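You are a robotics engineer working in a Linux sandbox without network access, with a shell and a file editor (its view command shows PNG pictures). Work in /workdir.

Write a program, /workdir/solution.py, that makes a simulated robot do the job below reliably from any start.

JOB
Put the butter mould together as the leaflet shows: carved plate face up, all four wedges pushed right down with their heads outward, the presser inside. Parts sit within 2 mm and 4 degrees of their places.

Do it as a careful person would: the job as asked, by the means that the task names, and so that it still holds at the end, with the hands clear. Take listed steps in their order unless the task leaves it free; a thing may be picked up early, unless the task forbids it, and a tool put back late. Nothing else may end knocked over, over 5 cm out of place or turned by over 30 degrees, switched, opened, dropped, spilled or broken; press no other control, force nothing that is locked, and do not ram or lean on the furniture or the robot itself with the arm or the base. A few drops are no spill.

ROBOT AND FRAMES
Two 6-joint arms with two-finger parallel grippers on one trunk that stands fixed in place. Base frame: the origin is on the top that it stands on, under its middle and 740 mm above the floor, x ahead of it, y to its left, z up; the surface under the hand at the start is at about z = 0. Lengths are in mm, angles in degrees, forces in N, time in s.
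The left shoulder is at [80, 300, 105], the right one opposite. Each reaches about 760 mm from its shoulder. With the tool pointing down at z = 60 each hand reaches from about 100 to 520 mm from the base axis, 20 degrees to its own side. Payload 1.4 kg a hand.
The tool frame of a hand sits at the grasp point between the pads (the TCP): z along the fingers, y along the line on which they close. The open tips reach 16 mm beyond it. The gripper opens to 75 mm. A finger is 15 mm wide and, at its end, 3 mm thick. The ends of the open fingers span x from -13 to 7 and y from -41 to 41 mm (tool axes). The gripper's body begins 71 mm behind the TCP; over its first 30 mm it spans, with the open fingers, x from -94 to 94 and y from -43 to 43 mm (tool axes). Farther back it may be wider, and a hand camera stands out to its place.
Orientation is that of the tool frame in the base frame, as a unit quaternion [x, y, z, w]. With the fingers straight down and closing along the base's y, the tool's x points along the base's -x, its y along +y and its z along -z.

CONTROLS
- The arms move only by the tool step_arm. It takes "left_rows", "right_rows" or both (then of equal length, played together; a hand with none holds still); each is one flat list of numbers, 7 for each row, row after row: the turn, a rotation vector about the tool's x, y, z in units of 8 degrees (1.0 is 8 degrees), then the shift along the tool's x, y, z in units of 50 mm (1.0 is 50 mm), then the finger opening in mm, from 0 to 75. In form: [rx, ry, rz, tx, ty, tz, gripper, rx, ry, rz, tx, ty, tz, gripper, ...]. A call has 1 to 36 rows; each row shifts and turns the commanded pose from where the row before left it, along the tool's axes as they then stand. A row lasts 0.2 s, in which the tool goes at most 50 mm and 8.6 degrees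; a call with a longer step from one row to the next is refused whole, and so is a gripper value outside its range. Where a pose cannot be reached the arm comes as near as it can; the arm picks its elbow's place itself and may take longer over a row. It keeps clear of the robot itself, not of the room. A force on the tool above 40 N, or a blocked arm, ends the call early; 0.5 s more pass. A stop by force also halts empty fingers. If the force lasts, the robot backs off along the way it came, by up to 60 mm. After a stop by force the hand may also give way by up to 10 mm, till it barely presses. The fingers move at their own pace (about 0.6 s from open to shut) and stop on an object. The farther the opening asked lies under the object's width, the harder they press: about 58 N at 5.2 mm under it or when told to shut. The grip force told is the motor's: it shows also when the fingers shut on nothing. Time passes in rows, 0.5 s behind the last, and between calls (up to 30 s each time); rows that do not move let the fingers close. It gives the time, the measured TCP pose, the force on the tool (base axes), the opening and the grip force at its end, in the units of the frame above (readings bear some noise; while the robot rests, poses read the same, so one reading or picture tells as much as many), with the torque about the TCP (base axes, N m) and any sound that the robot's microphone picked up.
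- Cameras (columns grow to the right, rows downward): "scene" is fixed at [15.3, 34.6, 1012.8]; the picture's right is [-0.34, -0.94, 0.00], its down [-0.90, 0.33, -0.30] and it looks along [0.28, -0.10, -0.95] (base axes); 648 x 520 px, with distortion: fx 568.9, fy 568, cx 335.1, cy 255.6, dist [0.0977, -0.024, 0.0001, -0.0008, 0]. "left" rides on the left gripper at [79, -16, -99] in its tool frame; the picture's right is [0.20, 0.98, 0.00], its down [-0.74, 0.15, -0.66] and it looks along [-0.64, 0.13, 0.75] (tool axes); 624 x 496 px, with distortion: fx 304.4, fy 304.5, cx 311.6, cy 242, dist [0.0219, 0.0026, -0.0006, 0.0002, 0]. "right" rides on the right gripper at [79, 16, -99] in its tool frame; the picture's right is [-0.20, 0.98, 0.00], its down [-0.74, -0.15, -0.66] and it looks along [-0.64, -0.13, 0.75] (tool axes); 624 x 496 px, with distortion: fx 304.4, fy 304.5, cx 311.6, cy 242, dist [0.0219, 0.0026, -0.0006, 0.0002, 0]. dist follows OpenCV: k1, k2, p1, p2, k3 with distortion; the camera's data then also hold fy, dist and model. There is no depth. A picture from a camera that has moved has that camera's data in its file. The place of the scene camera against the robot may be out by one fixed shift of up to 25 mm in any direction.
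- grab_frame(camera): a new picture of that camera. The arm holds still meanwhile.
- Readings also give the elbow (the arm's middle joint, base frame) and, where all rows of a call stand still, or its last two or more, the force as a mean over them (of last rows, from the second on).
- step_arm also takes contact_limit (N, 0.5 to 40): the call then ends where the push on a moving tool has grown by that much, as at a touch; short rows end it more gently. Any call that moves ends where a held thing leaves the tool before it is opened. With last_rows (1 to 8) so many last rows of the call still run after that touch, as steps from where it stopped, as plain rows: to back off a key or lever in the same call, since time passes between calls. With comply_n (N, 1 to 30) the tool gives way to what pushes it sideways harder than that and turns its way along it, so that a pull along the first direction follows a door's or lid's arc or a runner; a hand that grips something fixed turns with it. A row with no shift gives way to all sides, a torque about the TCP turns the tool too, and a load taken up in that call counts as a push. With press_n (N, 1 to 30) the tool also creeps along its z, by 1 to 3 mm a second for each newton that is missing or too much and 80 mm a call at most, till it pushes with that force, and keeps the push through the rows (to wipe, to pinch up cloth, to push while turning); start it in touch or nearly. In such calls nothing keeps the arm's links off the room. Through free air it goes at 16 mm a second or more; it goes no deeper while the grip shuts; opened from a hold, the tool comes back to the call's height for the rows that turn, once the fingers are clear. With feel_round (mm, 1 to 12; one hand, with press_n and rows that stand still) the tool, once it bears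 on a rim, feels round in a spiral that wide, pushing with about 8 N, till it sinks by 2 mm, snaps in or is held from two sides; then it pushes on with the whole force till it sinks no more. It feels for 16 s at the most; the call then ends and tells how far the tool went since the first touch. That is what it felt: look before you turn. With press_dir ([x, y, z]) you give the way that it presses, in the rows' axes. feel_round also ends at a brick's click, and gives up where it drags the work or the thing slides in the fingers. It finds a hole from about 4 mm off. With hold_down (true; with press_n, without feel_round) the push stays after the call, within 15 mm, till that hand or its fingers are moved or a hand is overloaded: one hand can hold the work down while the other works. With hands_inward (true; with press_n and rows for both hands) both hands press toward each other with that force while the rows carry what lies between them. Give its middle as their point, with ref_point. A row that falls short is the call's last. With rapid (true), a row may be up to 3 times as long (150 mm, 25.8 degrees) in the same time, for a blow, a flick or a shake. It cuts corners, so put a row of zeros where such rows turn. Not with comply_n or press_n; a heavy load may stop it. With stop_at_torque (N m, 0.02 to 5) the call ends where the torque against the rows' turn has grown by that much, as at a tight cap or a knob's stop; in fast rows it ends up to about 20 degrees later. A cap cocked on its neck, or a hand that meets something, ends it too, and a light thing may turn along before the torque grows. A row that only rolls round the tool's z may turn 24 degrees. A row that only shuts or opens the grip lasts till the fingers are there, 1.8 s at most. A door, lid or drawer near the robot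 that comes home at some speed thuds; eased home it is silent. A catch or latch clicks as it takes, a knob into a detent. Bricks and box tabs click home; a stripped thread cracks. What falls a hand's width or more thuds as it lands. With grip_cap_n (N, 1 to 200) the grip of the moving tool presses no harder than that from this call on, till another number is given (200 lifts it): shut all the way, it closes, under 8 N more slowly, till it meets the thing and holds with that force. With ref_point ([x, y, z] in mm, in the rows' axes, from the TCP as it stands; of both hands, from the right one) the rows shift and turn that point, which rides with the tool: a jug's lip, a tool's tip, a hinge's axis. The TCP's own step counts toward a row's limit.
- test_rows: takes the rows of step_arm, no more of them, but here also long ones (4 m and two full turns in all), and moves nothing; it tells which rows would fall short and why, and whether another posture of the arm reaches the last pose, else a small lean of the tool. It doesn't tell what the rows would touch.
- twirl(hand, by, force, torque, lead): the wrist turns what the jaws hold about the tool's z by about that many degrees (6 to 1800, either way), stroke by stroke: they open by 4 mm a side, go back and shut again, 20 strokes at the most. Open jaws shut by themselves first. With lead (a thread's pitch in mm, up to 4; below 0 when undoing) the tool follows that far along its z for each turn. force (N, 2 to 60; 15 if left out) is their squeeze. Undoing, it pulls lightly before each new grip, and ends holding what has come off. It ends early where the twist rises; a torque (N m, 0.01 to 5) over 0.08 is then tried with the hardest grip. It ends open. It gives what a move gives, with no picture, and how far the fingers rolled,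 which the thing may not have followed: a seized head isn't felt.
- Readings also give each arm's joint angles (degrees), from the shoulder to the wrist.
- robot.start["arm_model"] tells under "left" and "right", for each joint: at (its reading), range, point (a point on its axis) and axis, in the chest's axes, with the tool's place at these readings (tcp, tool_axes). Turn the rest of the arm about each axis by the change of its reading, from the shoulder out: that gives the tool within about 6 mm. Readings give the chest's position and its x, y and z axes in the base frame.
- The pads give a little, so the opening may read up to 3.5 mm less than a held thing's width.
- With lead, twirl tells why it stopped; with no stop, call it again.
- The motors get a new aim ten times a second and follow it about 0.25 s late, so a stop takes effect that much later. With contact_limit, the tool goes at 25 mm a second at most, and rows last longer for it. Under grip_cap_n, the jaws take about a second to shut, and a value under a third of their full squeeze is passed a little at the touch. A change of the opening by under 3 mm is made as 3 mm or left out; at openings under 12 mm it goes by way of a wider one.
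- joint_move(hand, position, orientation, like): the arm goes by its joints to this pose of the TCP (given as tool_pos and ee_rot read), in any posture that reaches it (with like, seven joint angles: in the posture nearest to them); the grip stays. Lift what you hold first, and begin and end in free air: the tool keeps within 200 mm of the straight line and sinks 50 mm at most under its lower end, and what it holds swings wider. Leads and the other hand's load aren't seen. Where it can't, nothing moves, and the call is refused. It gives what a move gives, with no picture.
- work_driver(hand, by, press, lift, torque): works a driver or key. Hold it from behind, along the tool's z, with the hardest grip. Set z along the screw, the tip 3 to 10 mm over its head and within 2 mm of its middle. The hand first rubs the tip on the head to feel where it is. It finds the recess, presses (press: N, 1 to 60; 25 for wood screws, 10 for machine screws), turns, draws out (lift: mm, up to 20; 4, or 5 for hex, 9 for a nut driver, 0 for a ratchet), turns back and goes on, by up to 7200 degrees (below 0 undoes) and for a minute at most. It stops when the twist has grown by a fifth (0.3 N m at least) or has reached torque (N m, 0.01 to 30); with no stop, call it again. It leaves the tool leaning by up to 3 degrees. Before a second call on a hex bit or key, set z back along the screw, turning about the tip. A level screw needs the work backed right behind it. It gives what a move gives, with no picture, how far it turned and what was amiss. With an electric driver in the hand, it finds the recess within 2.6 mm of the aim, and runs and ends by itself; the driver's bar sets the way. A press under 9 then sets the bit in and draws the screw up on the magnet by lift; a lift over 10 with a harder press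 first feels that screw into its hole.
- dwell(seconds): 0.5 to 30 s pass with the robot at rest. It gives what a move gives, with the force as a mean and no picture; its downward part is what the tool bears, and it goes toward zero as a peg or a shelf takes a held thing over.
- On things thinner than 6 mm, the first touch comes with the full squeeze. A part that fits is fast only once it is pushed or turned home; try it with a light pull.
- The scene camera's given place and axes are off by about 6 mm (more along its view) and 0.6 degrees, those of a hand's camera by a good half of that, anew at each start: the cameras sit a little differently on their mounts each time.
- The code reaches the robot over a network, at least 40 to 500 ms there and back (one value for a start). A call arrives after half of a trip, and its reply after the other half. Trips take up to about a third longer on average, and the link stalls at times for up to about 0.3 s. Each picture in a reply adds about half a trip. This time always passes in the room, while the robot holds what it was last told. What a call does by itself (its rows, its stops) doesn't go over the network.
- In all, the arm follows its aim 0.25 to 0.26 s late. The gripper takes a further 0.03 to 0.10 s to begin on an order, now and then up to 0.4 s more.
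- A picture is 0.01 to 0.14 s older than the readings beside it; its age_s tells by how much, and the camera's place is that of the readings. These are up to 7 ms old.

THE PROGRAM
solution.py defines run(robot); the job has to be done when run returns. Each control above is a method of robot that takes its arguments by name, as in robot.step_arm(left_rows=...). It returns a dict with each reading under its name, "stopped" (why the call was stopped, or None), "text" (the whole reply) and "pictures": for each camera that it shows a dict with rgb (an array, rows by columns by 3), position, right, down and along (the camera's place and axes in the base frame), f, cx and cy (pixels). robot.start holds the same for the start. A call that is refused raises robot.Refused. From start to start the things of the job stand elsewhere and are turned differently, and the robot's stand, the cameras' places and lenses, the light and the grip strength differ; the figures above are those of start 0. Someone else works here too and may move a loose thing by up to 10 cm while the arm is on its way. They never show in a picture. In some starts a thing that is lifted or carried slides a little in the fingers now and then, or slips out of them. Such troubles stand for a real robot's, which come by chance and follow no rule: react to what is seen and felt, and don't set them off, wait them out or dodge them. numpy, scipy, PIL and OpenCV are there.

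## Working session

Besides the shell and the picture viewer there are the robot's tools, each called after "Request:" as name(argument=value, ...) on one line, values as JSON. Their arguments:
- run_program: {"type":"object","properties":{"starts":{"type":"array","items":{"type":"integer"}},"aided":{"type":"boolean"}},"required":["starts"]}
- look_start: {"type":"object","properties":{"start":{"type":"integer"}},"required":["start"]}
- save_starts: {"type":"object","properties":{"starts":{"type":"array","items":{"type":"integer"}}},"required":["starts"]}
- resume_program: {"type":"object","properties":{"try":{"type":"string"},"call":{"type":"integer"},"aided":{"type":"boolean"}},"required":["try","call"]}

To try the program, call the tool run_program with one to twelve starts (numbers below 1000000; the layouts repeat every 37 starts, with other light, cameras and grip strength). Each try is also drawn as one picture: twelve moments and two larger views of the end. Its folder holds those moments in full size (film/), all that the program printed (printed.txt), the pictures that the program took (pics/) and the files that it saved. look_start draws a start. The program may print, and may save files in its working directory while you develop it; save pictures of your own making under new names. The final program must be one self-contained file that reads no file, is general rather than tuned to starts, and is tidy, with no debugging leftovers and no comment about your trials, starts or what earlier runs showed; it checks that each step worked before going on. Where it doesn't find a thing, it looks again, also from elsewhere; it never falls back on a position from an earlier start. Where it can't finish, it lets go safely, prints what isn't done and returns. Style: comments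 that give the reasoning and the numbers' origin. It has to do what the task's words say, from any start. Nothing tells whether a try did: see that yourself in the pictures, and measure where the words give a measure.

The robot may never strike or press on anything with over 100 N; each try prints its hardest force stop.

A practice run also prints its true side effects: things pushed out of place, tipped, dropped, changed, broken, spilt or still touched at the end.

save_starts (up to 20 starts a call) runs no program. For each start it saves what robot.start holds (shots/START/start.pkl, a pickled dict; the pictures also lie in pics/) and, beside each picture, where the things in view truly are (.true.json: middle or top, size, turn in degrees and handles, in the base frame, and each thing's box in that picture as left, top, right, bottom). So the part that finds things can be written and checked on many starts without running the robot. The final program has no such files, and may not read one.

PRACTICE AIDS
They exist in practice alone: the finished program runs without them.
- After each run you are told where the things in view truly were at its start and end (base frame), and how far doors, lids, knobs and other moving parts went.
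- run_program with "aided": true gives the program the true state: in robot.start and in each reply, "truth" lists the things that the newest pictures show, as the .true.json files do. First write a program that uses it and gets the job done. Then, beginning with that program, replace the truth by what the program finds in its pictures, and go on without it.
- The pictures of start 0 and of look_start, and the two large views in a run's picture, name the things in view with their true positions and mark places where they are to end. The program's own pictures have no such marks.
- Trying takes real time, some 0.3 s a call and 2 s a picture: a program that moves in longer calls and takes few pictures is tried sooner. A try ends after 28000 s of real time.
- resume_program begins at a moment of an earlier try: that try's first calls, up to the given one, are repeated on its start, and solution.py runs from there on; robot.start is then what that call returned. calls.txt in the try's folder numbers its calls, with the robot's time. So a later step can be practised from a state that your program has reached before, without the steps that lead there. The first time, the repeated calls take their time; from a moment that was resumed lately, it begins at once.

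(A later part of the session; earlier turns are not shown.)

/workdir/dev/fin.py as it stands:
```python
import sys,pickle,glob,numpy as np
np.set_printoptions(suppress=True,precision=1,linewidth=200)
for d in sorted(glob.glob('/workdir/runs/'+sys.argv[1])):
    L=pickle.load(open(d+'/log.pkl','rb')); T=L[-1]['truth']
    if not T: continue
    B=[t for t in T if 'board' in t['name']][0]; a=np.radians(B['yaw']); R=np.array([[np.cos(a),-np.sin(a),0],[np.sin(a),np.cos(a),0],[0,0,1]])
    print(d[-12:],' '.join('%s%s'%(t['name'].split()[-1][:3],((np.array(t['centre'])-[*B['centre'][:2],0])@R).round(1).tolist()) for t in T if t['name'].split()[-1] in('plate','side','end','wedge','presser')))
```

Request:
run_program(starts=[2002,2003,2005,2007,2014,2016,2017,2019,2020,2021,2022,2025], aided=true)

```text
start 2002: the program ran to its end; ended at 811 s after 372 calls; force stops 0; side effects: none; picture: runs/033_start2002/film.png
truly, at the start (base frame, mm): mould board middle [309.0, -60.0, 12.0], turned -29.0 degrees; carved plate middle [362.0, -331.0, 6.0], turned -110.0 degrees; mould side middle [289.0, 263.0, 43.0], turned -93.0 degrees; arched mould end middle [393.0, 256.0, 46.0], turned -3.0 degrees; wedge middle [457.0, -273.0, 43.0], turned -76.0 degrees; wedge middle [466.0, -310.0, 43.0], turned -76.0 degrees; mould side middle [341.0, 260.0, 43.0], turned -93.0 degrees; arched mould end middle [444.0, 253.0, 46.0], turned -3.0 degrees; wedge middle [475.0, -347.0, 43.0], turned -76.0 degrees; wedge middle [484.0, -384.0, 43.0], turned -76.0 degrees; butter presser middle [332.0, -494.0, 42.0], turned 171.0 degrees; drying rack middle [367.0, 258.0, 10.0], turned -3.0 degrees; wedge block middle [470.0, -325.0, 15.0], turned -76.0 degrees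; butter mould leaflet middle [643.0, -90.0, 133.0], turned -91.0 degrees
truly, at the end (base frame, mm): mould board middle [309.0, -60.0, 12.0], turned -29.0 degrees; mould side middle [327.0, -29.0, 46.0], turned -29.0 degrees; arched mould end middle [377.0, -98.0, 54.0], turned -29.0 degrees; wedge middle [208.0, -47.0, 57.0], turned 151.0 degrees; wedge middle [243.0, 17.0, 57.0], turned 151.0 degrees; mould side middle [291.0, -92.0, 46.0], turned -29.0 degrees; arched mould end middle [241.0, -23.0, 54.0], turned 151.0 degrees; wedge middle [374.0, -138.0, 57.0], turned -29.0 degrees; wedge middle [410.0, -75.0, 57.0], turned -29.0 degrees; butter presser middle [307.0, -60.0, 69.0], turned -29.0 degrees; drying rack middle [366.0, 258.0, 10.0], turned -4.0 degrees; wedge block middle [470.0, -326.0, 15.0], turned -76.0 degrees
rub wedge 4 z 36.0 / rub wedge 7 z 36.6 / rub wedge 10 z 36.8 / INSPECTED c371 t805 [-1.16 -0.32 27.07] / END c372 t810 real 963

start 2003: the program ran to its end; ended at 711 s after 373 calls; force stops 0; side effects: none; picture: runs/033_start2003/film.png
truly, at the start (base frame, mm): mould board middle [247.0, 363.0, 12.0], turned -98.0 degrees; carved plate middle [389.0, 123.0, 6.0], turned -123.0 degrees; mould side middle [163.0, 680.0, 43.0], turned -101.0 degrees; arched mould end middle [265.0, 660.0, 46.0], turned -11.0 degrees; wedge middle [502.0, 149.0, 43.0], turned -65.0 degrees; wedge middle [518.0, 115.0, 43.0], turned -65.0 degrees; mould side middle [214.0, 670.0, 43.0], turned -101.0 degrees; arched mould end middle [316.0, 651.0, 46.0], turned -11.0 degrees; wedge middle [534.0, 80.0, 43.0], turned -65.0 degrees; wedge middle [550.0, 45.0, 43.0], turned -65.0 degrees; butter presser middle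 [327.0, -60.0, 42.0], turned 31.0 degrees; butter mould leaflet middle [610.0, 429.0, 133.0], turned -83.0 degrees; wedge block middle [525.0, 100.0, 15.0], turned -65.0 degrees; drying rack middle [240.0, 665.0, 10.0], turned -11.0 degrees
truly, at the end (base frame, mm): mould board middle [247.0, 363.0, 12.0], turned -98.0 degrees; mould side middle [211.0, 367.0, 46.0], turned -98.0 degrees; arched mould end middle [236.0, 285.0, 54.0], turned -98.0 degrees; wedge middle [198.0, 273.0, 57.0], turned -98.0 degrees; wedge middle [270.0, 263.0, 57.0], turned -98.0 degrees; mould side middle [283.0, 358.0, 46.0], turned -98.0 degrees; arched mould end middle [258.0, 440.0, 54.0], turned -98.0 degrees; wedge middle [296.0, 452.0, 57.0], turned 82.0 degrees; wedge middle [224.0, 462.0, 57.0], turned 82.0 degrees; butter presser middle [247.0, 362.0, 69.0], turned 82.0 degrees; drying rack middle [240.0, 665.0, 10.0], turned -11.0 degrees; butter mould leaflet middle [610.0, 429.0, 133.0], turned -83.0 degrees
FORGET c12 t46 board [237.57 363.68   0.  ] / rub side 4 z 4.8 / INSPECTED c372 t707 [ 0.25 -0.12 26.9 ] / END c373 t711 real 864

start 2005: the program ran to its end; ended at 849 s after 446 calls; force stops 0; side effects: none; picture: runs/033_start2005/film.png
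truly, at the start (base frame, mm): mould board middle [298.0, 170.0, 12.0], turned -142.0 degrees; carved plate middle [292.0, -83.0, 6.0], turned 62.0 degrees; mould side middle [243.0, 510.0, 43.0], turned -107.0 degrees; arched mould end middle [342.0, 480.0, 46.0], turned -17.0 degrees; wedge middle [458.0, -77.0, 43.0], turned -89.0 degrees; wedge middle [459.0, -115.0, 43.0], turned -89.0 degrees; mould side middle [293.0, 495.0, 43.0], turned -107.0 degrees; arched mould end middle [392.0, 464.0, 46.0], turned -17.0 degrees; wedge middle [459.0, -153.0, 43.0], turned -89.0 degrees; wedge middle [460.0, -191.0, 43.0], turned -89.0 degrees; butter presser middle [264.0, -331.0, 42.0], turned 163.0 degrees; drying rack middle [317.0, 487.0, 10.0], turned -17.0 degrees; wedge block middle [459.0, -131.0, 15.0], turned -89.0 degrees; butter mould leaflet middle [627.0, 93.0, 133.0], turned -97.0 degrees
truly, at the end (base frame, mm): mould board middle [298.0, 170.0, 12.0], turned -142.0 degrees; mould side middle [320.0, 141.0, 46.0], turned -142.0 degrees; arched mould end middle [237.0, 122.0, 54.0], turned -142.0 degrees; wedge middle [349.0, 258.0, 57.0], turned 39.0 degrees; wedge middle [200.0, 139.0, 57.0], turned -141.0 degrees; mould side middle [275.0, 198.0, 46.0], turned -141.0 degrees; arched mould end middle [359.0, 218.0, 54.0], turned -141.0 degrees; wedge middle [395.0, 200.0, 57.0], turned 39.0 degrees; wedge middle [246.0, 82.0, 57.0], turned -142.0 degrees; butter presser middle [297.0, 170.0, 69.0], turned -141.0 degrees; drying rack middle [317.0, 487.0, 10.0], turned -17.0 degrees
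rub side 4 z 4.8 / INSPECTED c445 t842 [-0.4   0.63 26.99] / END c446 t849 real 1097

start 2007: the program ran to its end; ended at 729 s after 385 calls; force stops 0; side effects: none; picture: runs/033_start2007/film.png
truly, at the start (base frame, mm): mould board middle [294.0, 143.0, 12.0], turned 26.0 degrees; carved plate middle [193.0, -85.0, 6.0], turned 152.0 degrees; mould side middle [236.0, 419.0, 43.0], turned -90.0 degrees; arched mould end middle [340.0, 419.0, 46.0], turned 0.0 degrees; wedge middle [417.0, -45.0, 43.0], turned -68.0 degrees; wedge middle [431.0, -80.0, 43.0], turned -68.0 degrees; mould side middle [288.0, 419.0, 43.0], turned -90.0 degrees; arched mould end middle [392.0, 419.0, 46.0], turned 0.0 degrees; wedge middle [445.0, -115.0, 43.0], turned -68.0 degrees; wedge middle [459.0, -150.0, 43.0], turned -68.0 degrees; butter presser middle [307.0, -282.0, 42.0], turned 155.0 degrees; drying rack middle [314.0, 419.0, 10.0], turned 0.0 degrees; wedge block middle [437.0, -94.0, 15.0], turned -68.0 degrees
truly, at the end (base frame, mm): mould board middle [294.0, 143.0, 12.0], turned 26.0 degrees; mould side middle [309.0, 110.0, 46.0], turned -154.0 degrees; arched mould end middle [224.0, 109.0, 54.0], turned -154.0 degrees; wedge middle [363.0, 217.0, 57.0], turned 26.0 degrees; wedge middle [192.0, 134.0, 57.0], turned -154.0 degrees; mould side middle [277.0, 176.0, 46.0], turned -154.0 degrees; arched mould end middle [363.0, 177.0, 54.0], turned -154.0 degrees; wedge middle [224.0, 67.0, 57.0], turned -154.0 degrees; wedge middle [394.0, 152.0, 57.0], turned 26.0 degrees; butter presser middle [293.0, 143.0, 69.0], turned -153.0 degrees; drying rack middle [314.0, 419.0, 10.0], turned 0.0 degrees
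INSPECTED c384 t722 [ 0.21  0.39 27.22] / END c385 t729 real 873

start 2014: the program ran to its end; ended at 668 s after 370 calls; force stops 0; side effects: none; picture: runs/033_start2014/film.png
truly, at the start (base frame, mm): mould board middle [251.0, -38.0, 12.0], turned -131.0 degrees; carved plate middle [174.0, -305.0, 6.0], turned -101.0 degrees; mould side middle [299.0, 230.0, 43.0], turned -62.0 degrees; arched mould end middle [390.0, 279.0, 46.0], turned 28.0 degrees; wedge middle [388.0, -297.0, 43.0], turned -81.0 degrees; wedge middle [394.0, -335.0, 43.0], turned -81.0 degrees; mould side middle [344.0, 254.0, 43.0], turned -62.0 degrees; arched mould end middle [436.0, 303.0, 46.0], turned 28.0 degrees; wedge middle [400.0, -372.0, 43.0], turned -81.0 degrees; wedge middle [406.0, -410.0, 43.0], turned -81.0 degrees; butter presser middle [340.0, -494.0, 42.0], turned -168.0 degrees; drying rack middle [367.0, 267.0, 10.0], turned 28.0 degrees; wedge block middle [396.0, -350.0, 15.0], turned -81.0 degrees; butter mould leaflet middle [583.0, -75.0, 133.0], turned -81.0 degrees
truly, at the end (base frame, mm): mould board middle [251.0, -38.0, 12.0], turned -131.0 degrees; carved plate middle [251.0, -38.0, 22.0], turned -131.0 degrees; mould side middle [279.0, -62.0, 46.0], turned 49.0 degrees; arched mould end middle [302.0, 20.0, 54.0], turned 49.0 degrees; wedge middle [162.0, -86.0, 57.0], turned -131.0 degrees; wedge middle [217.0, -134.0, 57.0], turned -131.0 degrees; mould side middle [224.0, -14.0, 46.0], turned -131.0 degrees; arched mould end middle [201.0, -97.0, 54.0], turned 49.0 degrees; wedge middle [286.0, 57.0, 57.0], turned 49.0 degrees; wedge middle [342.0, 9.0, 57.0], turned 49.0 degrees; butter presser middle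 [252.0, -39.0, 69.0], turned -131.0 degrees; wedge block middle [399.0, -349.0, 15.0], turned -82.0 degrees; drying rack middle [367.0, 267.0, 10.0], turned 28.0 degrees
98.86  112.91] / SETBACK c26 t65 the plate has slipped out of the fingers / INSPECTED c369 t660 [-0.11  1.03 27.11] / END c370 t668 real 812

start 2016: the program ran to its end; ended at 2672 s after 856 calls; force stops 0; side effects: none; picture: runs/033_start2016/film.png
truly, at the start (base frame, mm): mould board middle [254.0, -39.0, 12.0], turned 20.0 degrees; carved plate middle [266.0, -297.0, 6.0], turned -121.0 degrees; mould side middle [257.0, 250.0, 43.0], turned -113.0 degrees; arched mould end middle [353.0, 210.0, 46.0], turned -23.0 degrees; wedge middle [469.0, -227.0, 43.0], turned -112.0 degrees; wedge middle [455.0, -262.0, 43.0], turned -112.0 degrees; mould side middle [305.0, 230.0, 43.0], turned -113.0 degrees; arched mould end middle [400.0, 189.0, 46.0], turned -23.0 degrees; wedge middle [441.0, -298.0, 43.0], turned -112.0 degrees; wedge middle [426.0, -333.0, 43.0], turned -112.0 degrees; butter presser middle [330.0, -498.0, 42.0], turned -81.0 degrees; wedge block middle [449.0, -277.0, 15.0], turned -112.0 degrees; drying rack middle [329.0, 220.0, 10.0], turned -23.0 degrees; butter mould leaflet middle [673.0, 27.0, 133.0], turned -89.0 degrees
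truly, at the end (base frame, mm): mould board middle [254.0, -39.0, 12.0], turned 20.0 degrees; carved plate middle [254.0, -39.0, 22.0], turned -160.0 degrees; mould side middle [233.0, -399.0, 35.0], turned -60.0 degrees; arched mould end middle [133.0, -562.0, 60.0], turned -91.0 degrees; wedge middle [469.0, -227.0, 43.0], turned -112.0 degrees; wedge middle [455.0, -262.0, 43.0], turned -112.0 degrees; mould side middle [129.0, -468.0, 16.0], turned -93.0 degrees; arched mould end middle [195.0, 406.0, 38.0], turned -15.0 degrees; wedge middle [441.0, -298.0, 43.0], turned -112.0 degrees; wedge middle [426.0, -333.0, 43.0], turned -112.0 degrees; butter presser middle [341.0, -502.0, 42.0], turned -79.0 degrees; drying rack middle [329.0, 219.0, 10.0], turned -23.0 degrees; wedge block middle [449.0, -277.0, 15.0], turned -112.0 degrees
40 t2643 left hand out of reach, approached as far / Not done, because left hand out of reach, approached as far  / END c856 t2672 real 3017

start 2017: the program ran to its end; ended at 714 s after 377 calls; force stops 0; side effects: none; picture: runs/033_start2017/film.png
truly, at the start (base frame, mm): mould board middle [270.0, -61.0, 12.0], turned 24.0 degrees; carved plate middle [244.0, -292.0, 6.0], turned 100.0 degrees; mould side middle [336.0, 254.0, 43.0], turned -112.0 degrees; arched mould end middle [432.0, 216.0, 46.0], turned -22.0 degrees; wedge middle [345.0, -240.0, 43.0], turned -75.0 degrees; wedge middle [355.0, -277.0, 43.0], turned -75.0 degrees; mould side middle [384.0, 235.0, 43.0], turned -112.0 degrees; arched mould end middle [481.0, 196.0, 46.0], turned -22.0 degrees; wedge middle [364.0, -313.0, 43.0], turned -75.0 degrees; wedge middle [374.0, -350.0, 43.0], turned -75.0 degrees; butter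 presser middle [315.0, -540.0, 42.0], turned 130.0 degrees; wedge block middle [359.0, -292.0, 15.0], turned -75.0 degrees; drying rack middle [408.0, 225.0, 10.0], turned -22.0 degrees; butter mould leaflet middle [587.0, -150.0, 133.0], turned -102.0 degrees
truly, at the end (base frame, mm): mould board middle [270.0, -61.0, 12.0], turned 24.0 degrees; carved plate middle [270.0, -61.0, 22.0], turned -156.0 degrees; mould side middle [255.0, -28.0, 46.0], turned -156.0 degrees; arched mould end middle [199.0, -92.0, 54.0], turned -156.0 degrees; wedge middle [198.0, -133.0, 57.0], turned -156.0 degrees; wedge middle [168.0, -67.0, 57.0], turned -156.0 degrees; mould side middle [285.0, -95.0, 46.0], turned -156.0 degrees; arched mould end middle [341.0, -29.0, 54.0], turned -156.0 degrees; wedge middle [372.0, -56.0, 57.0], turned 24.0 degrees; wedge middle [342.0, 11.0, 57.0], turned 24.0 degrees; butter presser middle [271.0, -62.0, 69.0], turned -156.0 degrees; wedge block middle [358.0, -292.0, 15.0], turned -76.0 degrees; drying rack middle [408.0, 225.0, 10.0], turned -22.0 degrees
INSPECTED c376 t708 [ 0.49 -1.09 27.08] / END c377 t714 real 948

start 2019: the program ran to its end; ended at 690 s after 396 calls; force stops 0; side effects: none; picture: runs/033_start2019/film.png
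truly, at the start (base frame, mm): mould board middle [290.0, -67.0, 12.0], turned -79.0 degrees; carved plate middle [288.0, -305.0, 6.0], turned -39.0 degrees; mould side middle [265.0, 307.0, 43.0], turned -123.0 degrees; arched mould end middle [353.0, 251.0, 46.0], turned -33.0 degrees; wedge middle [494.0, -210.0, 43.0], turned -105.0 degrees; wedge middle [485.0, -247.0, 43.0], turned -105.0 degrees; mould side middle [309.0, 279.0, 43.0], turned -123.0 degrees; arched mould end middle [397.0, 223.0, 46.0], turned -33.0 degrees; wedge middle [475.0, -284.0, 43.0], turned -105.0 degrees; wedge middle [465.0, -321.0, 43.0], turned -105.0 degrees; butter presser middle [376.0, -460.0, 42.0], turned -100.0 degrees; drying rack middle [331.0, 265.0, 10.0], turned -33.0 degrees; wedge block middle [481.0, -262.0, 15.0], turned -105.0 degrees; butter mould leaflet middle [677.0, -22.0, 133.0], turned -84.0 degrees
truly, at the end (base frame, mm): mould board middle [295.0, -61.0, 12.0], turned -78.0 degrees; mould side middle [331.0, -53.0, 46.0], turned 102.0 degrees; arched mould end middle [279.0, 15.0, 54.0], turned -78.0 degrees; wedge middle [351.0, -146.0, 57.0], turned -77.0 degrees; wedge middle [279.0, -162.0, 57.0], turned -78.0 degrees; mould side middle [259.0, -69.0, 46.0], turned 102.0 degrees; arched mould end middle [312.0, -137.0, 54.0], turned -78.0 degrees; wedge middle [239.0, 24.0, 57.0], turned 103.0 degrees; wedge middle [310.0, 40.0, 57.0], turned 102.0 degrees; butter presser middle [294.0, -61.0, 69.0], turned -78.0 degrees; drying rack middle [331.0, 265.0, 10.0], turned -33.0 degrees; wedge block middle [481.0, -263.0, 15.0], turned -105.0 degrees
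z 39.1 / rub wedge 13 z 38.9 / SETBACK c200 t362 the wedge does not go in / INSPECTED c395 t684 [ 0.61  0.65 27.23] / END c396 t690 real 939

start 2020: the program ran to its end; ended at 923 s after 441 calls; force stops 0; side effects: none; picture: runs/033_start2020/film.png
truly, at the start (base frame, mm): mould board middle [218.0, -11.0, 12.0], turned -20.0 degrees; carved plate middle [255.0, -300.0, 6.0], turned -108.0 degrees; mould side middle [273.0, 235.0, 43.0], turned -88.0 degrees; arched mould end middle [377.0, 240.0, 46.0], turned 2.0 degrees; wedge middle [404.0, -210.0, 43.0], turned -94.0 degrees; wedge middle [402.0, -248.0, 43.0], turned -94.0 degrees; mould side middle [325.0, 237.0, 43.0], turned -88.0 degrees; arched mould end middle [429.0, 242.0, 46.0], turned 2.0 degrees; wedge middle [399.0, -286.0, 43.0], turned -94.0 degrees; wedge middle [397.0, -324.0, 43.0], turned -94.0 degrees; butter presser middle [302.0, -465.0, 42.0], turned 74.0 degrees; wedge block middle [401.0, -264.0, 15.0], turned -94.0 degrees; drying rack middle [351.0, 238.0, 10.0], turned 2.0 degrees; butter mould leaflet middle [641.0, -162.0, 133.0], turned -75.0 degrees
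truly, at the end (base frame, mm): mould board middle [218.0, -11.0, 12.0], turned -20.0 degrees; mould side middle [231.0, 23.0, 46.0], turned -20.0 degrees; arched mould end middle [291.0, -38.0, 54.0], turned -20.0 degrees; wedge middle [142.0, 56.0, 57.0], turned 159.0 degrees; wedge middle [295.0, -78.0, 57.0], turned -21.0 degrees; mould side middle [205.0, -46.0, 46.0], turned -20.0 degrees; arched mould end middle [146.0, 16.0, 54.0], turned -21.0 degrees; wedge middle [320.0, -10.0, 57.0], turned -20.0 degrees; wedge middle [116.0, -13.0, 57.0], turned 160.0 degrees; butter presser middle [218.0, -11.0, 69.0], turned 160.0 degrees; drying rack middle [351.0, 238.0, 10.0], turned 2.0 degrees; wedge block middle [404.0, -265.0, 15.0], turned -93.0 degrees
.  ] / SETBACK c69 t171 the board is not where it was / rub side 4 z 2.8 / INSPECTED c440 t915 [ 0.46 -0.08 27.25] / END c441 t923 real 1120

start 2021: the program ran to its end; ended at 870 s after 430 calls; force stops 0; side effects: none; picture: runs/033_start2021/film.png
truly, at the start (base frame, mm): mould board middle [307.0, -21.0, 12.0], turned -149.0 degrees; carved plate middle [358.0, -344.0, 6.0], turned -93.0 degrees; mould side middle [309.0, 242.0, 43.0], turned -97.0 degrees; arched mould end middle [412.0, 229.0, 46.0], turned -7.0 degrees; wedge middle [442.0, -209.0, 43.0], turned -87.0 degrees; wedge middle [444.0, -247.0, 43.0], turned -87.0 degrees; mould side middle [360.0, 236.0, 43.0], turned -97.0 degrees; arched mould end middle [463.0, 222.0, 46.0], turned -7.0 degrees; wedge middle [447.0, -285.0, 43.0], turned -87.0 degrees; wedge middle [449.0, -323.0, 43.0], turned -87.0 degrees; butter presser middle [154.0, -437.0, 42.0], turned -150.0 degrees; wedge block middle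 [445.0, -263.0, 15.0], turned -87.0 degrees; drying rack middle [386.0, 232.0, 10.0], turned -7.0 degrees; butter mould leaflet middle [689.0, -50.0, 133.0], turned -88.0 degrees
truly, at the end (base frame, mm): mould board middle [307.0, -21.0, 12.0], turned -149.0 degrees; mould side middle [288.0, 11.0, 46.0], turned 30.0 degrees; arched mould end middle [374.0, 18.0, 54.0], turned 31.0 degrees; wedge middle [206.0, -37.0, 57.0], turned -149.0 degrees; wedge middle [244.0, -101.0, 57.0], turned -149.0 degrees; mould side middle [326.0, -52.0, 46.0], turned 31.0 degrees; arched mould end middle [240.0, -60.0, 54.0], turned 31.0 degrees; wedge middle [407.0, -4.0, 57.0], turned 31.0 degrees; wedge middle [370.0, 59.0, 57.0], turned 31.0 degrees; butter presser middle [307.0, -21.0, 69.0], turned 31.0 degrees; drying rack middle [386.0, 232.0, 10.0], turned -7.0 degrees; wedge block middle [446.0, -263.0, 15.0], turned -88.0 degrees
] tilt 69 / PICK c175 t372 end left width 14 [-54.55   0.    63.56 178.4 / INSPECTED c429 t865 [-0.76  0.2  27.13] / END c430 t870 real 1069

start 2022: the program ran to its end; ended at 789 s after 425 calls; force stops 0; side effects: none; picture: runs/033_start2022/film.png
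truly, at the start (base frame, mm): mould board middle [310.0, -30.0, 12.0], turned 34.0 degrees; carved plate middle [242.0, -280.0, 6.0], turned -119.0 degrees; mould side middle [350.0, 247.0, 43.0], turned -65.0 degrees; arched mould end middle [444.0, 292.0, 46.0], turned 25.0 degrees; wedge middle [428.0, -215.0, 43.0], turned -89.0 degrees; wedge middle [428.0, -253.0, 43.0], turned -89.0 degrees; mould side middle [397.0, 269.0, 43.0], turned -65.0 degrees; arched mould end middle [491.0, 314.0, 46.0], turned 25.0 degrees; wedge middle [428.0, -291.0, 43.0], turned -89.0 degrees; wedge middle [429.0, -329.0, 43.0], turned -89.0 degrees; butter presser middle [267.0, -467.0, 42.0], turned -18.0 degrees; wedge block middle [428.0, -268.0, 15.0], turned -89.0 degrees; drying rack middle [421.0, 281.0, 10.0], turned 25.0 degrees; butter mould leaflet middle [627.0, -121.0, 133.0], turned -94.0 degrees
truly, at the end (base frame, mm): mould board middle [310.0, -30.0, 12.0], turned 34.0 degrees; mould side middle [330.0, -61.0, 46.0], turned -146.0 degrees; arched mould end middle [246.0, -75.0, 54.0], turned 34.0 degrees; wedge middle [251.0, -114.0, 57.0], turned -146.0 degrees; wedge middle [210.0, -53.0, 57.0], turned -146.0 degrees; mould side middle [289.0, 0.0, 46.0], turned -146.0 degrees; arched mould end middle [374.0, 13.0, 54.0], turned 34.0 degrees; wedge middle [409.0, -7.0, 57.0], turned 34.0 degrees; wedge middle [367.0, 53.0, 57.0], turned 35.0 degrees; butter presser middle [311.0, -30.0, 69.0], turned 34.0 degrees; drying rack middle [421.0, 280.0, 10.0], turned 25.0 degrees; wedge block middle [426.0, -268.0, 15.0], turned -90.0 degrees
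[311.86 -25.67   0.  ] / SETBACK c159 t330 the board is not where it was / INSPECTED c424 t781 [ 1.01 -0.44 27.07] / END c425 t789 real 1004

start 2025: the program ran to its end; ended at 762 s after 412 calls; force stops 0; side effects: none; picture: runs/033_start2025/film.png
truly, at the start (base frame, mm): mould board middle [269.0, -55.0, 12.0], turned -156.0 degrees; carved plate middle [380.0, -288.0, 6.0], turned -159.0 degrees; mould side middle [316.0, 261.0, 43.0], turned -93.0 degrees; arched mould end middle [420.0, 256.0, 46.0], turned -3.0 degrees; wedge middle [512.0, -224.0, 43.0], turned -92.0 degrees; wedge middle [511.0, -262.0, 43.0], turned -92.0 degrees; mould side middle [368.0, 259.0, 43.0], turned -93.0 degrees; arched mould end middle [472.0, 253.0, 46.0], turned -3.0 degrees; wedge middle [510.0, -300.0, 43.0], turned -92.0 degrees; wedge middle [509.0, -338.0, 43.0], turned -92.0 degrees; butter presser middle [380.0, -471.0, 42.0], turned 138.0 degrees; drying rack middle [394.0, 257.0, 10.0], turned -3.0 degrees; wedge block middle [511.0, -277.0, 15.0], turned -92.0 degrees; butter mould leaflet middle [676.0, -13.0, 133.0], turned -86.0 degrees
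truly, at the end (base frame, mm): mould board middle [269.0, -55.0, 12.0], turned -156.0 degrees; mould side middle [254.0, -21.0, 46.0], turned 24.0 degrees; arched mould end middle [339.0, -23.0, 54.0], turned 24.0 degrees; wedge middle [167.0, -60.0, 57.0], turned -156.0 degrees; wedge middle [196.0, -127.0, 57.0], turned -156.0 degrees; mould side middle [283.0, -89.0, 46.0], turned 24.0 degrees; arched mould end middle [198.0, -86.0, 54.0], turned -156.0 degrees; wedge middle [341.0, 17.0, 57.0], turned 24.0 degrees; wedge middle [370.0, -50.0, 57.0], turned 25.0 degrees; butter presser middle [269.0, -55.0, 69.0], turned -155.0 degrees; drying rack middle [394.0, 257.0, 10.0], turned -3.0 degrees; wedge block middle [509.0, -276.0, 15.0], turned -91.0 degrees
INSPECTED c411 t756 [-0.34 -0.38 27.13] / END c412 t762 real 922
```

```bash
cd /workdir && python3 dev/fin.py "033_*" | cut -c1-250; grep -vE "^   places|^   carved" runs/033_start2016/debug.txt | cut -c1-190 | sed -n 20,150p
```

```text
33_start2002 pla[0.0, 0.0, 22.0] sid[0.7, 35.8, 46.0] end[77.9, -0.3, 54.0] wed[-94.6, -37.6, 57.0] wed[-95.1, 35.3, 57.0] sid[-0.2, -36.7, 46.0] end[-77.4, -0.6, 54.0] wed[94.7, -36.7, 57.0] wed[95.6, 35.8, 57.0] pre[-1.7, -1.0, 69.0]
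33_start2003 pla[0.0, 0.0, 22.0] sid[1.0, -36.2, 46.0] end[78.8, -0.0, 54.0] wed[95.9, -36.0, 57.0] wed[95.8, 36.7, 57.0] sid[-0.1, 36.3, 46.0] end[-77.8, 0.2, 54.0] wed[-95.0, 36.1, 57.0] wed[-94.8, -36.6, 57.0] pre[1.0, 0.1, 69.0]
33_start2005 pla[0.0, 0.0, 22.0] sid[0.5, 36.4, 46.0] end[77.6, 0.3, 54.0] wed[-94.4, -37.9, 57.0] wed[96.3, -35.9, 57.0] sid[0.9, -36.2, 46.0] end[-77.6, -0.3, 54.0] wed[-94.9, 36.1, 57.0] wed[95.2, 37.3, 57.0] pre[0.8, -0.6, 69.0]
33_start2007 pla[0.0, 0.0, 22.0] sid[-1.0, -36.2, 46.0] end[-77.8, 0.1, 54.0] wed[94.5, 36.3, 57.0] wed[-95.6, 36.6, 57.0] sid[-0.8, 37.1, 46.0] end[76.9, 0.3, 54.0] wed[-96.2, -37.6, 57.0] wed[93.8, -35.7, 57.0] pre[-0.9, 0.4, 69.0]
33_start2014 pla[0.0, 0.0, 22.0] sid[-0.3, 36.9, 46.0] end[-77.2, 0.4, 54.0] wed[94.6, -35.7, 57.0] wed[94.8, 37.3, 57.0] sid[-0.4, -36.1, 46.0] end[77.3, 1.0, 54.0] wed[-94.7, -35.9, 57.0] wed[-95.2, 37.8, 57.0] pre[0.1, 1.4, 69.0]
33_start2016 pla[0.0, 0.0, 22.0] sid[-142.9, -331.1, 35.0] end[-292.6, -450.1, 60.0] wed[137.7, -250.2, 43.0] wed[112.6, -278.3, 43.0] sid[-264.2, -360.4, 16.0] end[96.8, 438.3, 38.0] wed[87.1, -307.3, 43.0] wed[61.1, -335.1, 43.0] pre[-76.6, -464.8,
33_start2017 pla[0.0, 0.0, 22.0] sid[-0.3, 36.2, 46.0] end[-77.5, 0.6, 54.0] wed[-95.1, -36.5, 57.0] wed[-95.6, 36.0, 57.0] sid[-0.1, -37.2, 46.0] end[77.9, 0.4, 54.0] wed[95.2, -36.9, 57.0] wed[95.1, 36.5, 57.0] pre[0.5, -1.3, 69.0]
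33_start2019 pla[0.0, 0.0, 22.0] sid[-0.3, 36.9, 46.0] end[-77.7, 0.2, 54.0] wed[94.8, 37.1, 57.0] wed[95.5, -36.6, 57.0] sid[0.3, -36.9, 46.0] end[77.9, 0.8, 54.0] wed[-94.8, -37.1, 57.0] wed[-95.7, 35.7, 57.0] pre[-0.2, -1.0, 69.0]
33_start2020 pla[0.0, 0.0, 22.0] sid[0.6, 36.4, 46.0] end[77.8, -0.4, 54.0] wed[-94.3, 37.0, 57.0] wed[95.3, -36.6, 57.0] sid[-0.2, -37.3, 46.0] end[-76.9, 0.7, 54.0] wed[95.5, 35.8, 57.0] wed[-95.2, -36.8, 57.0] pre[0.0, 0.0, 69.0]
33_start2021 pla[0.0, 0.0, 22.0] sid[-0.2, -37.2, 46.0] end[-77.5, 1.1, 54.0] wed[94.8, -38.3, 57.0] wed[95.2, 36.1, 57.0] sid[-0.3, 36.4, 46.0] end[77.5, -1.1, 54.0] wed[-94.5, 36.9, 57.0] wed[-95.2, -36.1, 57.0] pre[0.0, 0.0, 69.0]
33_start2022 pla[0.0, 0.0, 22.0] sid[-0.8, -36.9, 46.0] end[-78.2, -1.5, 54.0] wed[-95.9, -36.6, 57.0] wed[-95.8, 36.9, 57.0] sid[-0.6, 36.6, 46.0] end[77.1, -0.1, 54.0] wed[94.9, -36.3, 57.0] wed[93.7, 36.9, 57.0] pre[0.8, -0.6, 69.0]
33_start2025 pla[0.9, -0.4, 22.0] sid[-0.1, -37.2, 46.0] end[-77.0, -0.8, 54.0] wed[95.2, -36.9, 57.0] wed[96.0, 36.1, 57.0] sid[1.0, 36.8, 46.0] end[77.5, -0.6, 54.0] wed[-95.1, -36.5, 57.0] wed[-94.3, 36.5, 57.0] pre[0.0, 0.0, 69.0]
  look 17 r call 33 (0.2s) REJ wed 22/0.68 wed 22/0.91 wed 21/0.71 wed 20/0.65 blo 81/0.93 pre 74/0.59 | wed 23/0.61 wed 21/0.90 wed 21/0.71 wed 20/0.65 blo 80/0.93 | pre 75/0.60 | REJ pre 7
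  look 18 r call 35 (0.5s) REJ boa 216/0.70 end 29/0.97 rac 19/0.63 wed 1/1.00 wed 21/0.71 wed 46/0.80 blo 106/0.75 pre 205/0.91 | end 29/0.97 rac 18/0.61 wed 1/1.00 wed 21/0.71 wed 47/0.83 
  IDENT 19 r call 35 (1.0s) REJ pla 198/0.94 | pla 198/0.94
PLAN c35 t112 plate right lean 5  width 56 from [ 265.08 -295.73    0.  ] to board [ 0.  0. 16.] cost 0.8
  look 20 r call 37 (0.3s) boa 328/0.87 pla 127/0.88 wed 70/0.93 wed 87/0.87 blo 116/0.82 pre 30/1.00
  look 21 r call 39 (0.2s) boa 75/0.95 pla 168/0.96 wed 15/0.87 wed 105/0.87 blo 97/0.91
  look 22 r call 41 (0.3s) boa 18/1.00 pla 181/0.96 wed 64/0.91 blo 85/0.98
  grasped gap 55.1 err [ 0.7   0.    1.34  0.   -0.04  0.  ]
  look 23 r call 45 (0.2s) boa 28/1.00 wed 85/0.93 blo 94/0.89 | pla 156/0.96
  lifted c45 t129 err [-0.02 -0.13  0.99 -0.06  0.05 -0.08]
  look 24 r call 47 (0.3s) boa 508/0.83 end 14/1.00 end 87/0.80 rac 143/0.74 wed 16/0.81 wed 58/0.95 wed 66/0.89 blo 100/0.80 | pla 156/0.96
  sized up c47 t134 179
  look 25 r call 49 (0.5s) boa 176/0.98 sid 17/0.88 sid 145/0.80 end 163/0.83 end 89/0.84 rac 353/0.74 wed 65/0.92 wed 72/0.68 wed 51/0.55 blo 129/0.82 | pla 156/0.95
  look 26 r call 51 (0.4s) boa 231/0.94 sid 18/0.72 end 15/0.80 rac 106/0.76 wed 35/0.91 wed 37/0.65 blo 64/0.88 | pla 157/0.87 | REJ pla 156/0.88 | REJ pla 156/0.88
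  look 27 r call 53 (0.6s) boa 217/0.94 sid 11/0.73 end 13/0.77 rac 82/0.78 wed 32/0.97 wed 28/0.54 blo 57/0.95 | pla 157/0.86 | REJ pla 157/0.87 | REJ pla 157/0.87
    steer [ 0.75  0.01 12.4  -0.07 -0.19 -0.33]
  brought c53 t146 [ 0.75  0.01  0.4  -0.07 -0.19 -0.33] inhand [-0.01 -0.25  1.09 -0.06  0.04  0.04]
    lower_in [ 0.75  0.01 12.4  -0.07 -0.19 -0.33]
    lower_in [ 0.29 -0.26  6.7  -0.02 -0.31 -0.07]
    lower_in [ 0.46  0.46  0.2  -0.14 -0.28  0.04]
  down c56 t150 [ 0.52  0.44 -0.29 -0.11 -0.17  0.04] [ 0.6 -0.1  2.2]
  look 28 r call 61 (0.4s) boa 308/0.95 sid 36/0.78 sid 161/0.76 end 164/0.86 end 21/0.76 rac 340/0.71 wed 60/0.82 wed 69/0.70 wed 40/0.50 blo 120/0.86 | pla 132/0.83 | REJ pla 132/0.82
    done [ 0.33  0.2  -0.39 -0.23  0.05  0.11]
PLAN c61 t156 side left lean 0  width 15 from [256.27 251.54   8.03] to board [ 0.  36.5 11. ] cost 1.3
  look 29 l call 64 (0.2s) sid 195/0.75 sid 107/0.95 end 153/0.93 end 107/0.88 rac 335/0.74
  look 30 l call 66 (0.2s) sid 201/0.84 sid 106/0.96 end 178/0.90 end 63/0.84 rac 345/0.77
  look 31 l call 68 (0.2s) sid 175/0.90 sid 105/0.86 end 162/0.90 end 10/1.00 rac 281/0.83
  grasped gap 14.5 err [ 0.03  0.    1.24  0.   -0.31  0.  ]
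  look 32 l call 72 (0.4s) sid 131/0.95 end 176/0.90 end 19/0.95 rac 348/0.74 | sid 114/0.79 | REJ sid 125/0.79 | REJ sid 128/0.77
  lifted c72 t174 err [-0.9  -1.25  1.24  0.67 -0.24 -0.72]
  look 33 l call 75 (0.5s) boa 492/0.95 pla 210/0.71 | REJ sid 120/0.72 | sid 126/0.88 | REJ sid 127/0.88
  sized up c75 t186 365
  look 34 l call 77 (0.4s) boa 362/0.89 pla 109/0.61 pre 40/0.82 | sid 126/0.70 | REJ sid 128/0.75 | REJ sid 129/0.67
  look 35 l call 79 (0.3s) boa 220/1.00 pla 91/0.97 | sid 128/0.83 | REJ sid 127/0.83 | REJ sid 127/0.83
  look 36 l call 81 (0.3s) boa 242/0.98 pla 90/0.94 | sid 129/0.88 | REJ sid 129/0.84 | REJ sid 128/0.85
    steer [ 1.09 -0.23  8.98 -0.35 -0.24  0.01]
  look 37 l call 83 (0.3s) boa 213/0.99 pla 88/0.95 | sid 130/0.85 | REJ sid 130/0.84 | REJ sid 130/0.84
    steer [ 0.16  1.05  8.61 -0.1   0.18  0.27]
  brought c83 t200 [ 0.16  0.05 -0.39 -0.1   0.18  0.27] inhand [-1.86 -1.6   7.07  0.87  0.97  0.13]
    lower_in [ 0.16  1.05  8.61 -0.1   0.18  0.27]
    lower_in [-0.22 -0.9   3.83 -0.17  0.13 -0.04]
    lower_in [ 0.95 -1.04 -0.44 -0.33 -0.08  0.07]
  down c86 t204 [ 0.74 -1.14 -0.68 -0.35 -0.19  0.07] [ 0.  -1.3  2.7]
  look 38 l call 91 (0.3s) boa 299/0.98 pla 117/0.91 | sid 192/0.84 | REJ sid 205/0.85
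    done [ 1.35 -0.6  -0.42 -0.09 -0.59 -0.4 ]
PLAN c91 t209 side left lean 10  width 15 from [306.28 228.86   7.95] to board [  0.  -36.5  11. ] cost 2.0
  look 39 l call 93 (0.3s) sid 178/0.91 end 114/0.91 end 175/0.94 rac 544/0.81
  look 40 l call 95 (0.3s) sid 185/0.94 end 112/0.90 end 192/0.90 rac 456/0.82
  look 41 l call 97 (0.4s) sid 152/0.90 end 119/0.91 end 166/0.87 rac 401/0.84
  grasped gap 14.5 err [-0.32  0.    1.22  0.    0.01  0.  ]
  look 42 l call 101 (0.4s) end 127/0.91 end 185/0.90 rac 441/0.80 | sid 85/0.76 | REJ sid 86/0.78 | REJ sid 84/0.81
  lifted c101 t224 err [ 0.08 -0.99  1.39  0.72 -0.29 -0.54]
  sized up c101 t224 593
  look 43 l call 103 (0.6s) boa 122/0.93 pla 159/0.89 sid 177/0.83 wed 18/0.67 wed 38/0.95 wed 35/0.86 wed 27/1.00 blo 117/0.91 pre 133/0.83 | REJ sid 89/0.47 | sid 105/0.66 | REJ sid 109/0.
  look 44 l call 105 (0.3s) boa 46/0.67 pla 145/0.95 sid 126/0.69 pre 7/0.71 | sid 107/0.81 | REJ sid 107/0.82 | REJ sid 107/0.81
  look 45 l call 107 (0.4s) boa 66/0.80 pla 133/0.91 sid 106/0.75 | sid 107/0.85 | REJ sid 107/0.87 | REJ sid 107/0.88
    steer [ 0.84 -1.89  5.84 -0.13 -0.16 -0.1 ]
  look 46 l call 109 (0.3s) boa 73/0.84 pla 134/0.90 sid 107/0.83 | sid 108/0.86 | REJ sid 108/0.90 | REJ sid 108/0.89
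    steer [ 0.08 -2.14 10.25 -0.39  0.06  0.05]
  look 47 l call 111 (0.3s) boa 73/0.71 pla 132/0.93 sid 111/0.84 | sid 109/0.81 | REJ sid 109/0.84 | REJ sid 108/0.86
    steer [-0.19 -1.49  9.31 -0.17  0.26 -0.16]
  brought c111 t242 [-0.19 -0.49  0.31 -0.17  0.26 -0.16] inhand [-0.87 -1.47  8.06  0.68  0.83  0.41]
    lower_in [-0.19 -1.49  9.31 -0.17  0.26 -0.16]
    lower_in [ 0.1  -0.36  2.75 -0.11 -0.23  0.27]
    lower_in [ 1.18 -0.82 -1.76 -0.23 -0.2   0.37]
  down c114 t246 [ 0.58 -1.03 -1.76 -0.23 -0.2   0.37] [ 0.  -1.3  2.1]
  look 48 l call 119 (0.3s) boa 148/0.97 pla 143/0.87 sid 96/0.54 blo 43/1.00 pre 53/0.85 | sid 222/0.91
    done [-0.01 -0.63 -0.22 -0.33  0.16  0.15]
PLAN c119 t251 end left lean 10  width 14 from [353.19 208.89   8.11] to board [-77.   0.  16.] cost 1.4
  look 49 l call 122 (0.1s) end 110/0.84 end 152/0.97 rac 682/0.89
  look 50 l call 124 (0.2s) end 186/0.92 end 184/0.98 rac 746/0.87
  look 51 l call 126 (0.2s) end 218/0.88 end 156/0.93 rac 780/0.87
  grasped gap 13.3 err [-0.85  0.    1.67  0.   -0.07  0.  ]
  look 52 l call 130 (0.4s) end 161/0.90 rac 784/0.88 | REJ end 145/0.57 | end 154/0.78 | REJ end 155/0.80
  lifted c130 t272 err [-0.39 -1.75  4.29 -0.1   0.04  0.16]
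  sized up c130 t272 576
  look 53 l call 132 (0.7s) REJ boa 121/0.88 pla 113/0.66 sid 188/0.54 sid 217/0.86 wed 45/0.93 wed 41/0.76 wed 21/0.52 blo 101/0.86 pre 18/0.67 | boa 121/0.88 pla 113/0.69 sid 188/0.55 sid 
  look 54 l call 134 (0.4s) boa 176/0.87 pla 92/0.82 sid 156/0.67 sid 195/0.86 blo 23/0.83 | end 156/0.83 | REJ end 156/0.87 | REJ end 153/0.86
  look 55 l call 136 (0.6s) REJ boa 185/0.88 pla 91/0.85 sid 148/0.66 sid 170/0.92 blo 11/0.64 | boa 184/0.89 pla 91/0.86 sid 149/0.69 sid 170/0.91 | REJ blo 13/0.62 | end 155/0.85 | REJ end
    steer [-45.42   0.03   2.23  -0.09  -0.13  -0.15]
  brought c136 t288 [-0.42  0.03  0.23 -0.09 -0.13 -0.15] inhand [-0.11 -2.17  3.01 -0.21 -0.16  0.48]
    slide_on [-45.42   0.03   2.23  -0.09  -0.13  -0.15]
  look 56 l call 138 (0.4s) boa 183/0.95 pla 91/0.87 sid 150/0.72 sid 163/0.90 blo 10/1.00 | end 154/0.84 | REJ end 154/0.87 | REJ end 153/0.88
    push [-45.12  -0.41  -0.09  -0.23  -0.1    0.16]
  look 57 l call 141 (0.4s) boa 179/0.99 pla 86/0.87 sid 123/0.61 sid 150/0.91 blo 4/1.00 | end 156/0.82 | REJ end 152/0.85 | REJ end 154/0.85
    push [-28.35  -0.19   0.09   0.33   0.35  -0.25]
  look 58 l call 143 (0.4s) boa 183/0.98 pla 45/0.82 sid 138/0.33 sid 180/0.88 blo 5/0.80 | end 135/0.77 | REJ end 129/0.80 | REJ end 131/0.81
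    push [ 0.41  0.09  0.31 -0.08  0.29 -0.07]
  down c143 t299 [ 0.41  0.09  0.31 -0.08  0.29 -0.07] [-1.6 -0.7 -1. ]
  look 59 l call 148 (0.3s) boa 163/0.90 pla 69/0.83 sid 177/0.45 sid 211/0.86 blo 15/0.93 | end 128/0.80 | REJ end 99/0.84
    done [ 0.38  0.33  0.29  1.1   0.01 -0.15]
PLAN c148 t304 end left lean 10  width 14 from [401.45 186.01   8.09] to board [77.  0. 16.] cost 1.8
  look 60 l call 150 (0.1s) end 123/0.84 rac 965/0.87
  look 61 l call 152 (0.1s) end 179/0.90 rac 957/0.89
  look 62 l call 154 (0.2s) end 214/0.85 rac 883/0.88
  grasped gap 13.3 err [1.81 0.   0.6  0.   0.13 0.  ]
  look 63 l call 158 (0.3s) rac 945/0.90 | REJ end 140/0.64 | end 156/0.82 | REJ end 153/0.84
  lifted c158 t321 err [ 1.68 -1.77  2.45 -0.07 -0.4   0.27]
  look 64 l call 160 (1.0s) REJ boa 200/0.72 pla 4/0.00 sid 208/0.30 sid 178/0.92 end 139/0.93 pre 31/0.68 rac 82/0.79 | rac 76/0.89 | boa 200/0.73 pla 4/0.00 sid 207/0.31 sid 176/0.93 end 1
  sized up c160 t328 289
  look 65 l call 162 (0.4s) boa 34/0.88 pla 47/0.91 sid 180/0.96 wed 9/0.78 wed 24/0.96 wed 38/0.89 blo 85/0.81 pre 104/0.81 | end 152/0.84 | REJ end 151/0.87 | REJ end 154/0.87
FORGET c164 t338 board [254.67 -40.71   0.  ]
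  look 66 l call 164 (0.7s) REJ boa 12/0.75 pla 64/0.61 sid 88/0.18 sid 168/0.18 blo 15/0.80 | REJ blo 17/0.82 | REJ boa 11/0.55 pla 66/0.65 sid 92/0.12 sid 168/0.26 | REJ boa 10/0.60 pla 74
SETBACK c164 t338 the board is not where it was
  look 67 r call 171 (0.1s) wed 36/0.78 wed 39/0.87 wed 18/0.94 blo 69/0.84 rac 98/0.80
  IDENT 68 r call 171 (1.4s) REJ boa 205/0.79 pla 71/0.42 sid 167/0.10 sid 131/0.89 end 150/0.78 | REJ boa 217/0.68 pla 123/0.36 sid 139/0.73 sid 176/0.16 end 120/0.18 | REJ boa 214/0.33 pla
  look 69 r call 173 (0.1s) rac 281/0.83
  look 70 r call 176 (0.2s) rac 441/0.81 | end 56/0.80 | REJ end 59/0.86 | REJ end 60/0.90
  IDENT 71 r call 176 (1.9s) REJ boa 270/0.80 pla 61/0.72 sid 168/0.26 sid 198/0.73 end 120/0.71 | REJ boa 288/0.75 pla 57/0.58 sid 209/0.47 sid 188/0.13 end 125/0.17 | REJ boa 270/0.80 pla 
  look 72 r call 179 (0.1s) rac 354/0.85 | REJ 
  look 73 r call 181 (0.0s) pre 155/0.82 blo 10/0.80
  look 74 r call 183 (0.2s) REJ blo 21/0.95 rac 173/0.69 | REJ blo 22/0.82 | rac 174/0.67 | REJ rac 179/0.70
  look 75 r call 185 (0.1s) blo 61/0.89 rac 161/0.91
  IDENT 76 r call 185 (1.5s) REJ boa 231/0.40 pla 88/0.69 sid 185/0.66 sid 219/0.51 end 123/0.20 | REJ boa 214/0.38 pla 83/0.59 sid 209/0.49 sid 187/0.72 end 115/0.15 | REJ boa 242/0.10 pla 
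  look 77 r call 187 (0.1s) rac 692/0.80
  look 78 r call 189 (0.2s) REJ wed 36/0.69 wed 28/0.86 wed 27/0.70 wed 23/0.61 blo 146/0.79 pre 93/0.63 | wed 36/0.67 wed 28/0.86 wed 26/0.73 wed 23/0.57 blo 146/0.79 | pre 91/0.60 | REJ pr
  look 79 r call 191 (0.3s) rac 421/0.81 | end 157/0.89 | REJ end 155/0.91 | REJ end 155/0.90
  look 80 r call 194 (0.1s) REJ pre 144/0.68 | pre 144/0.68 | REJ pre 142/0.68
  look 81 r call 196 (0.1s) blo 64/0.92
  look 82 r call 198 (0.1s) rac 609/0.77
FORGET c200 t450 rack [330.73 219.28   0.  ]
  look 83 r call 200 (0.5s) REJ wed 79/0.71 wed 34/0.97 blo 58/0.95 rac 267/0.57 | wed 79/0.70 wed 34/0.97 blo 56/0.96 | REJ rac 266/0.58 | REJ rac 265/0.57 | end 91/0.75 | REJ end 87/0.78 |
  IDENT 84 r call 200 (2.8s) REJ boa 260/0.83 sid 131/0.12 sid 166/0.88 end 163/0.83 | REJ boa 266/0.78 pla 21/0.05 sid 176/0.55 sid 157/0.06 end 106/0.14 | REJ boa 211/0.13 sid 118/0.28 sid
  look 85 r call 202 (0.0s) 
  look 86 r call 204 (0.1s) wed 7/0.57 blo 50/0.86 pre 171/0.77
  look 87 r call 207 (0.2s) REJ wed 57/0.81 wed 62/0.82 wed 66/0.80 wed 70/0.94 blo 164/0.84 pre 27/0.56 | wed 55/0.84 wed 61/0.85 wed 66/0.80 wed 68/0.96 blo 161/0.83 | REJ pre 28/0.57 | RE
  look 88 r call 211 (0.0s) REJ 
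  IDENT 89 r call 211 (3.2s) REJ boa 274/0.69 sid 159/0.47 sid 228/0.44 end 120/0.29 | REJ boa 300/0.60 sid 239/0.39 sid 168/0.30 end 110/0.15 | REJ boa 148/0.76 pla 9/0.00 sid 66/0.02 sid 1
  look 90 r call 213 (0.0s) REJ 
  IDENT 91 r call 213 (3.0s) REJ rac 937/0.77 | rac 969/0.79 | REJ boa 302/0.26 sid 156/0.02 sid 203/0.14 end 156/0.23 | REJ boa 279/0.43 pla 11/0.36 sid 200/0.19 sid 166/0.01 end 111/0.14
  look 92 r call 215 (0.1s) wed 36/0.81 wed 40/0.88 wed 17/0.88 blo 73/0.88 rac 30/0.77
```

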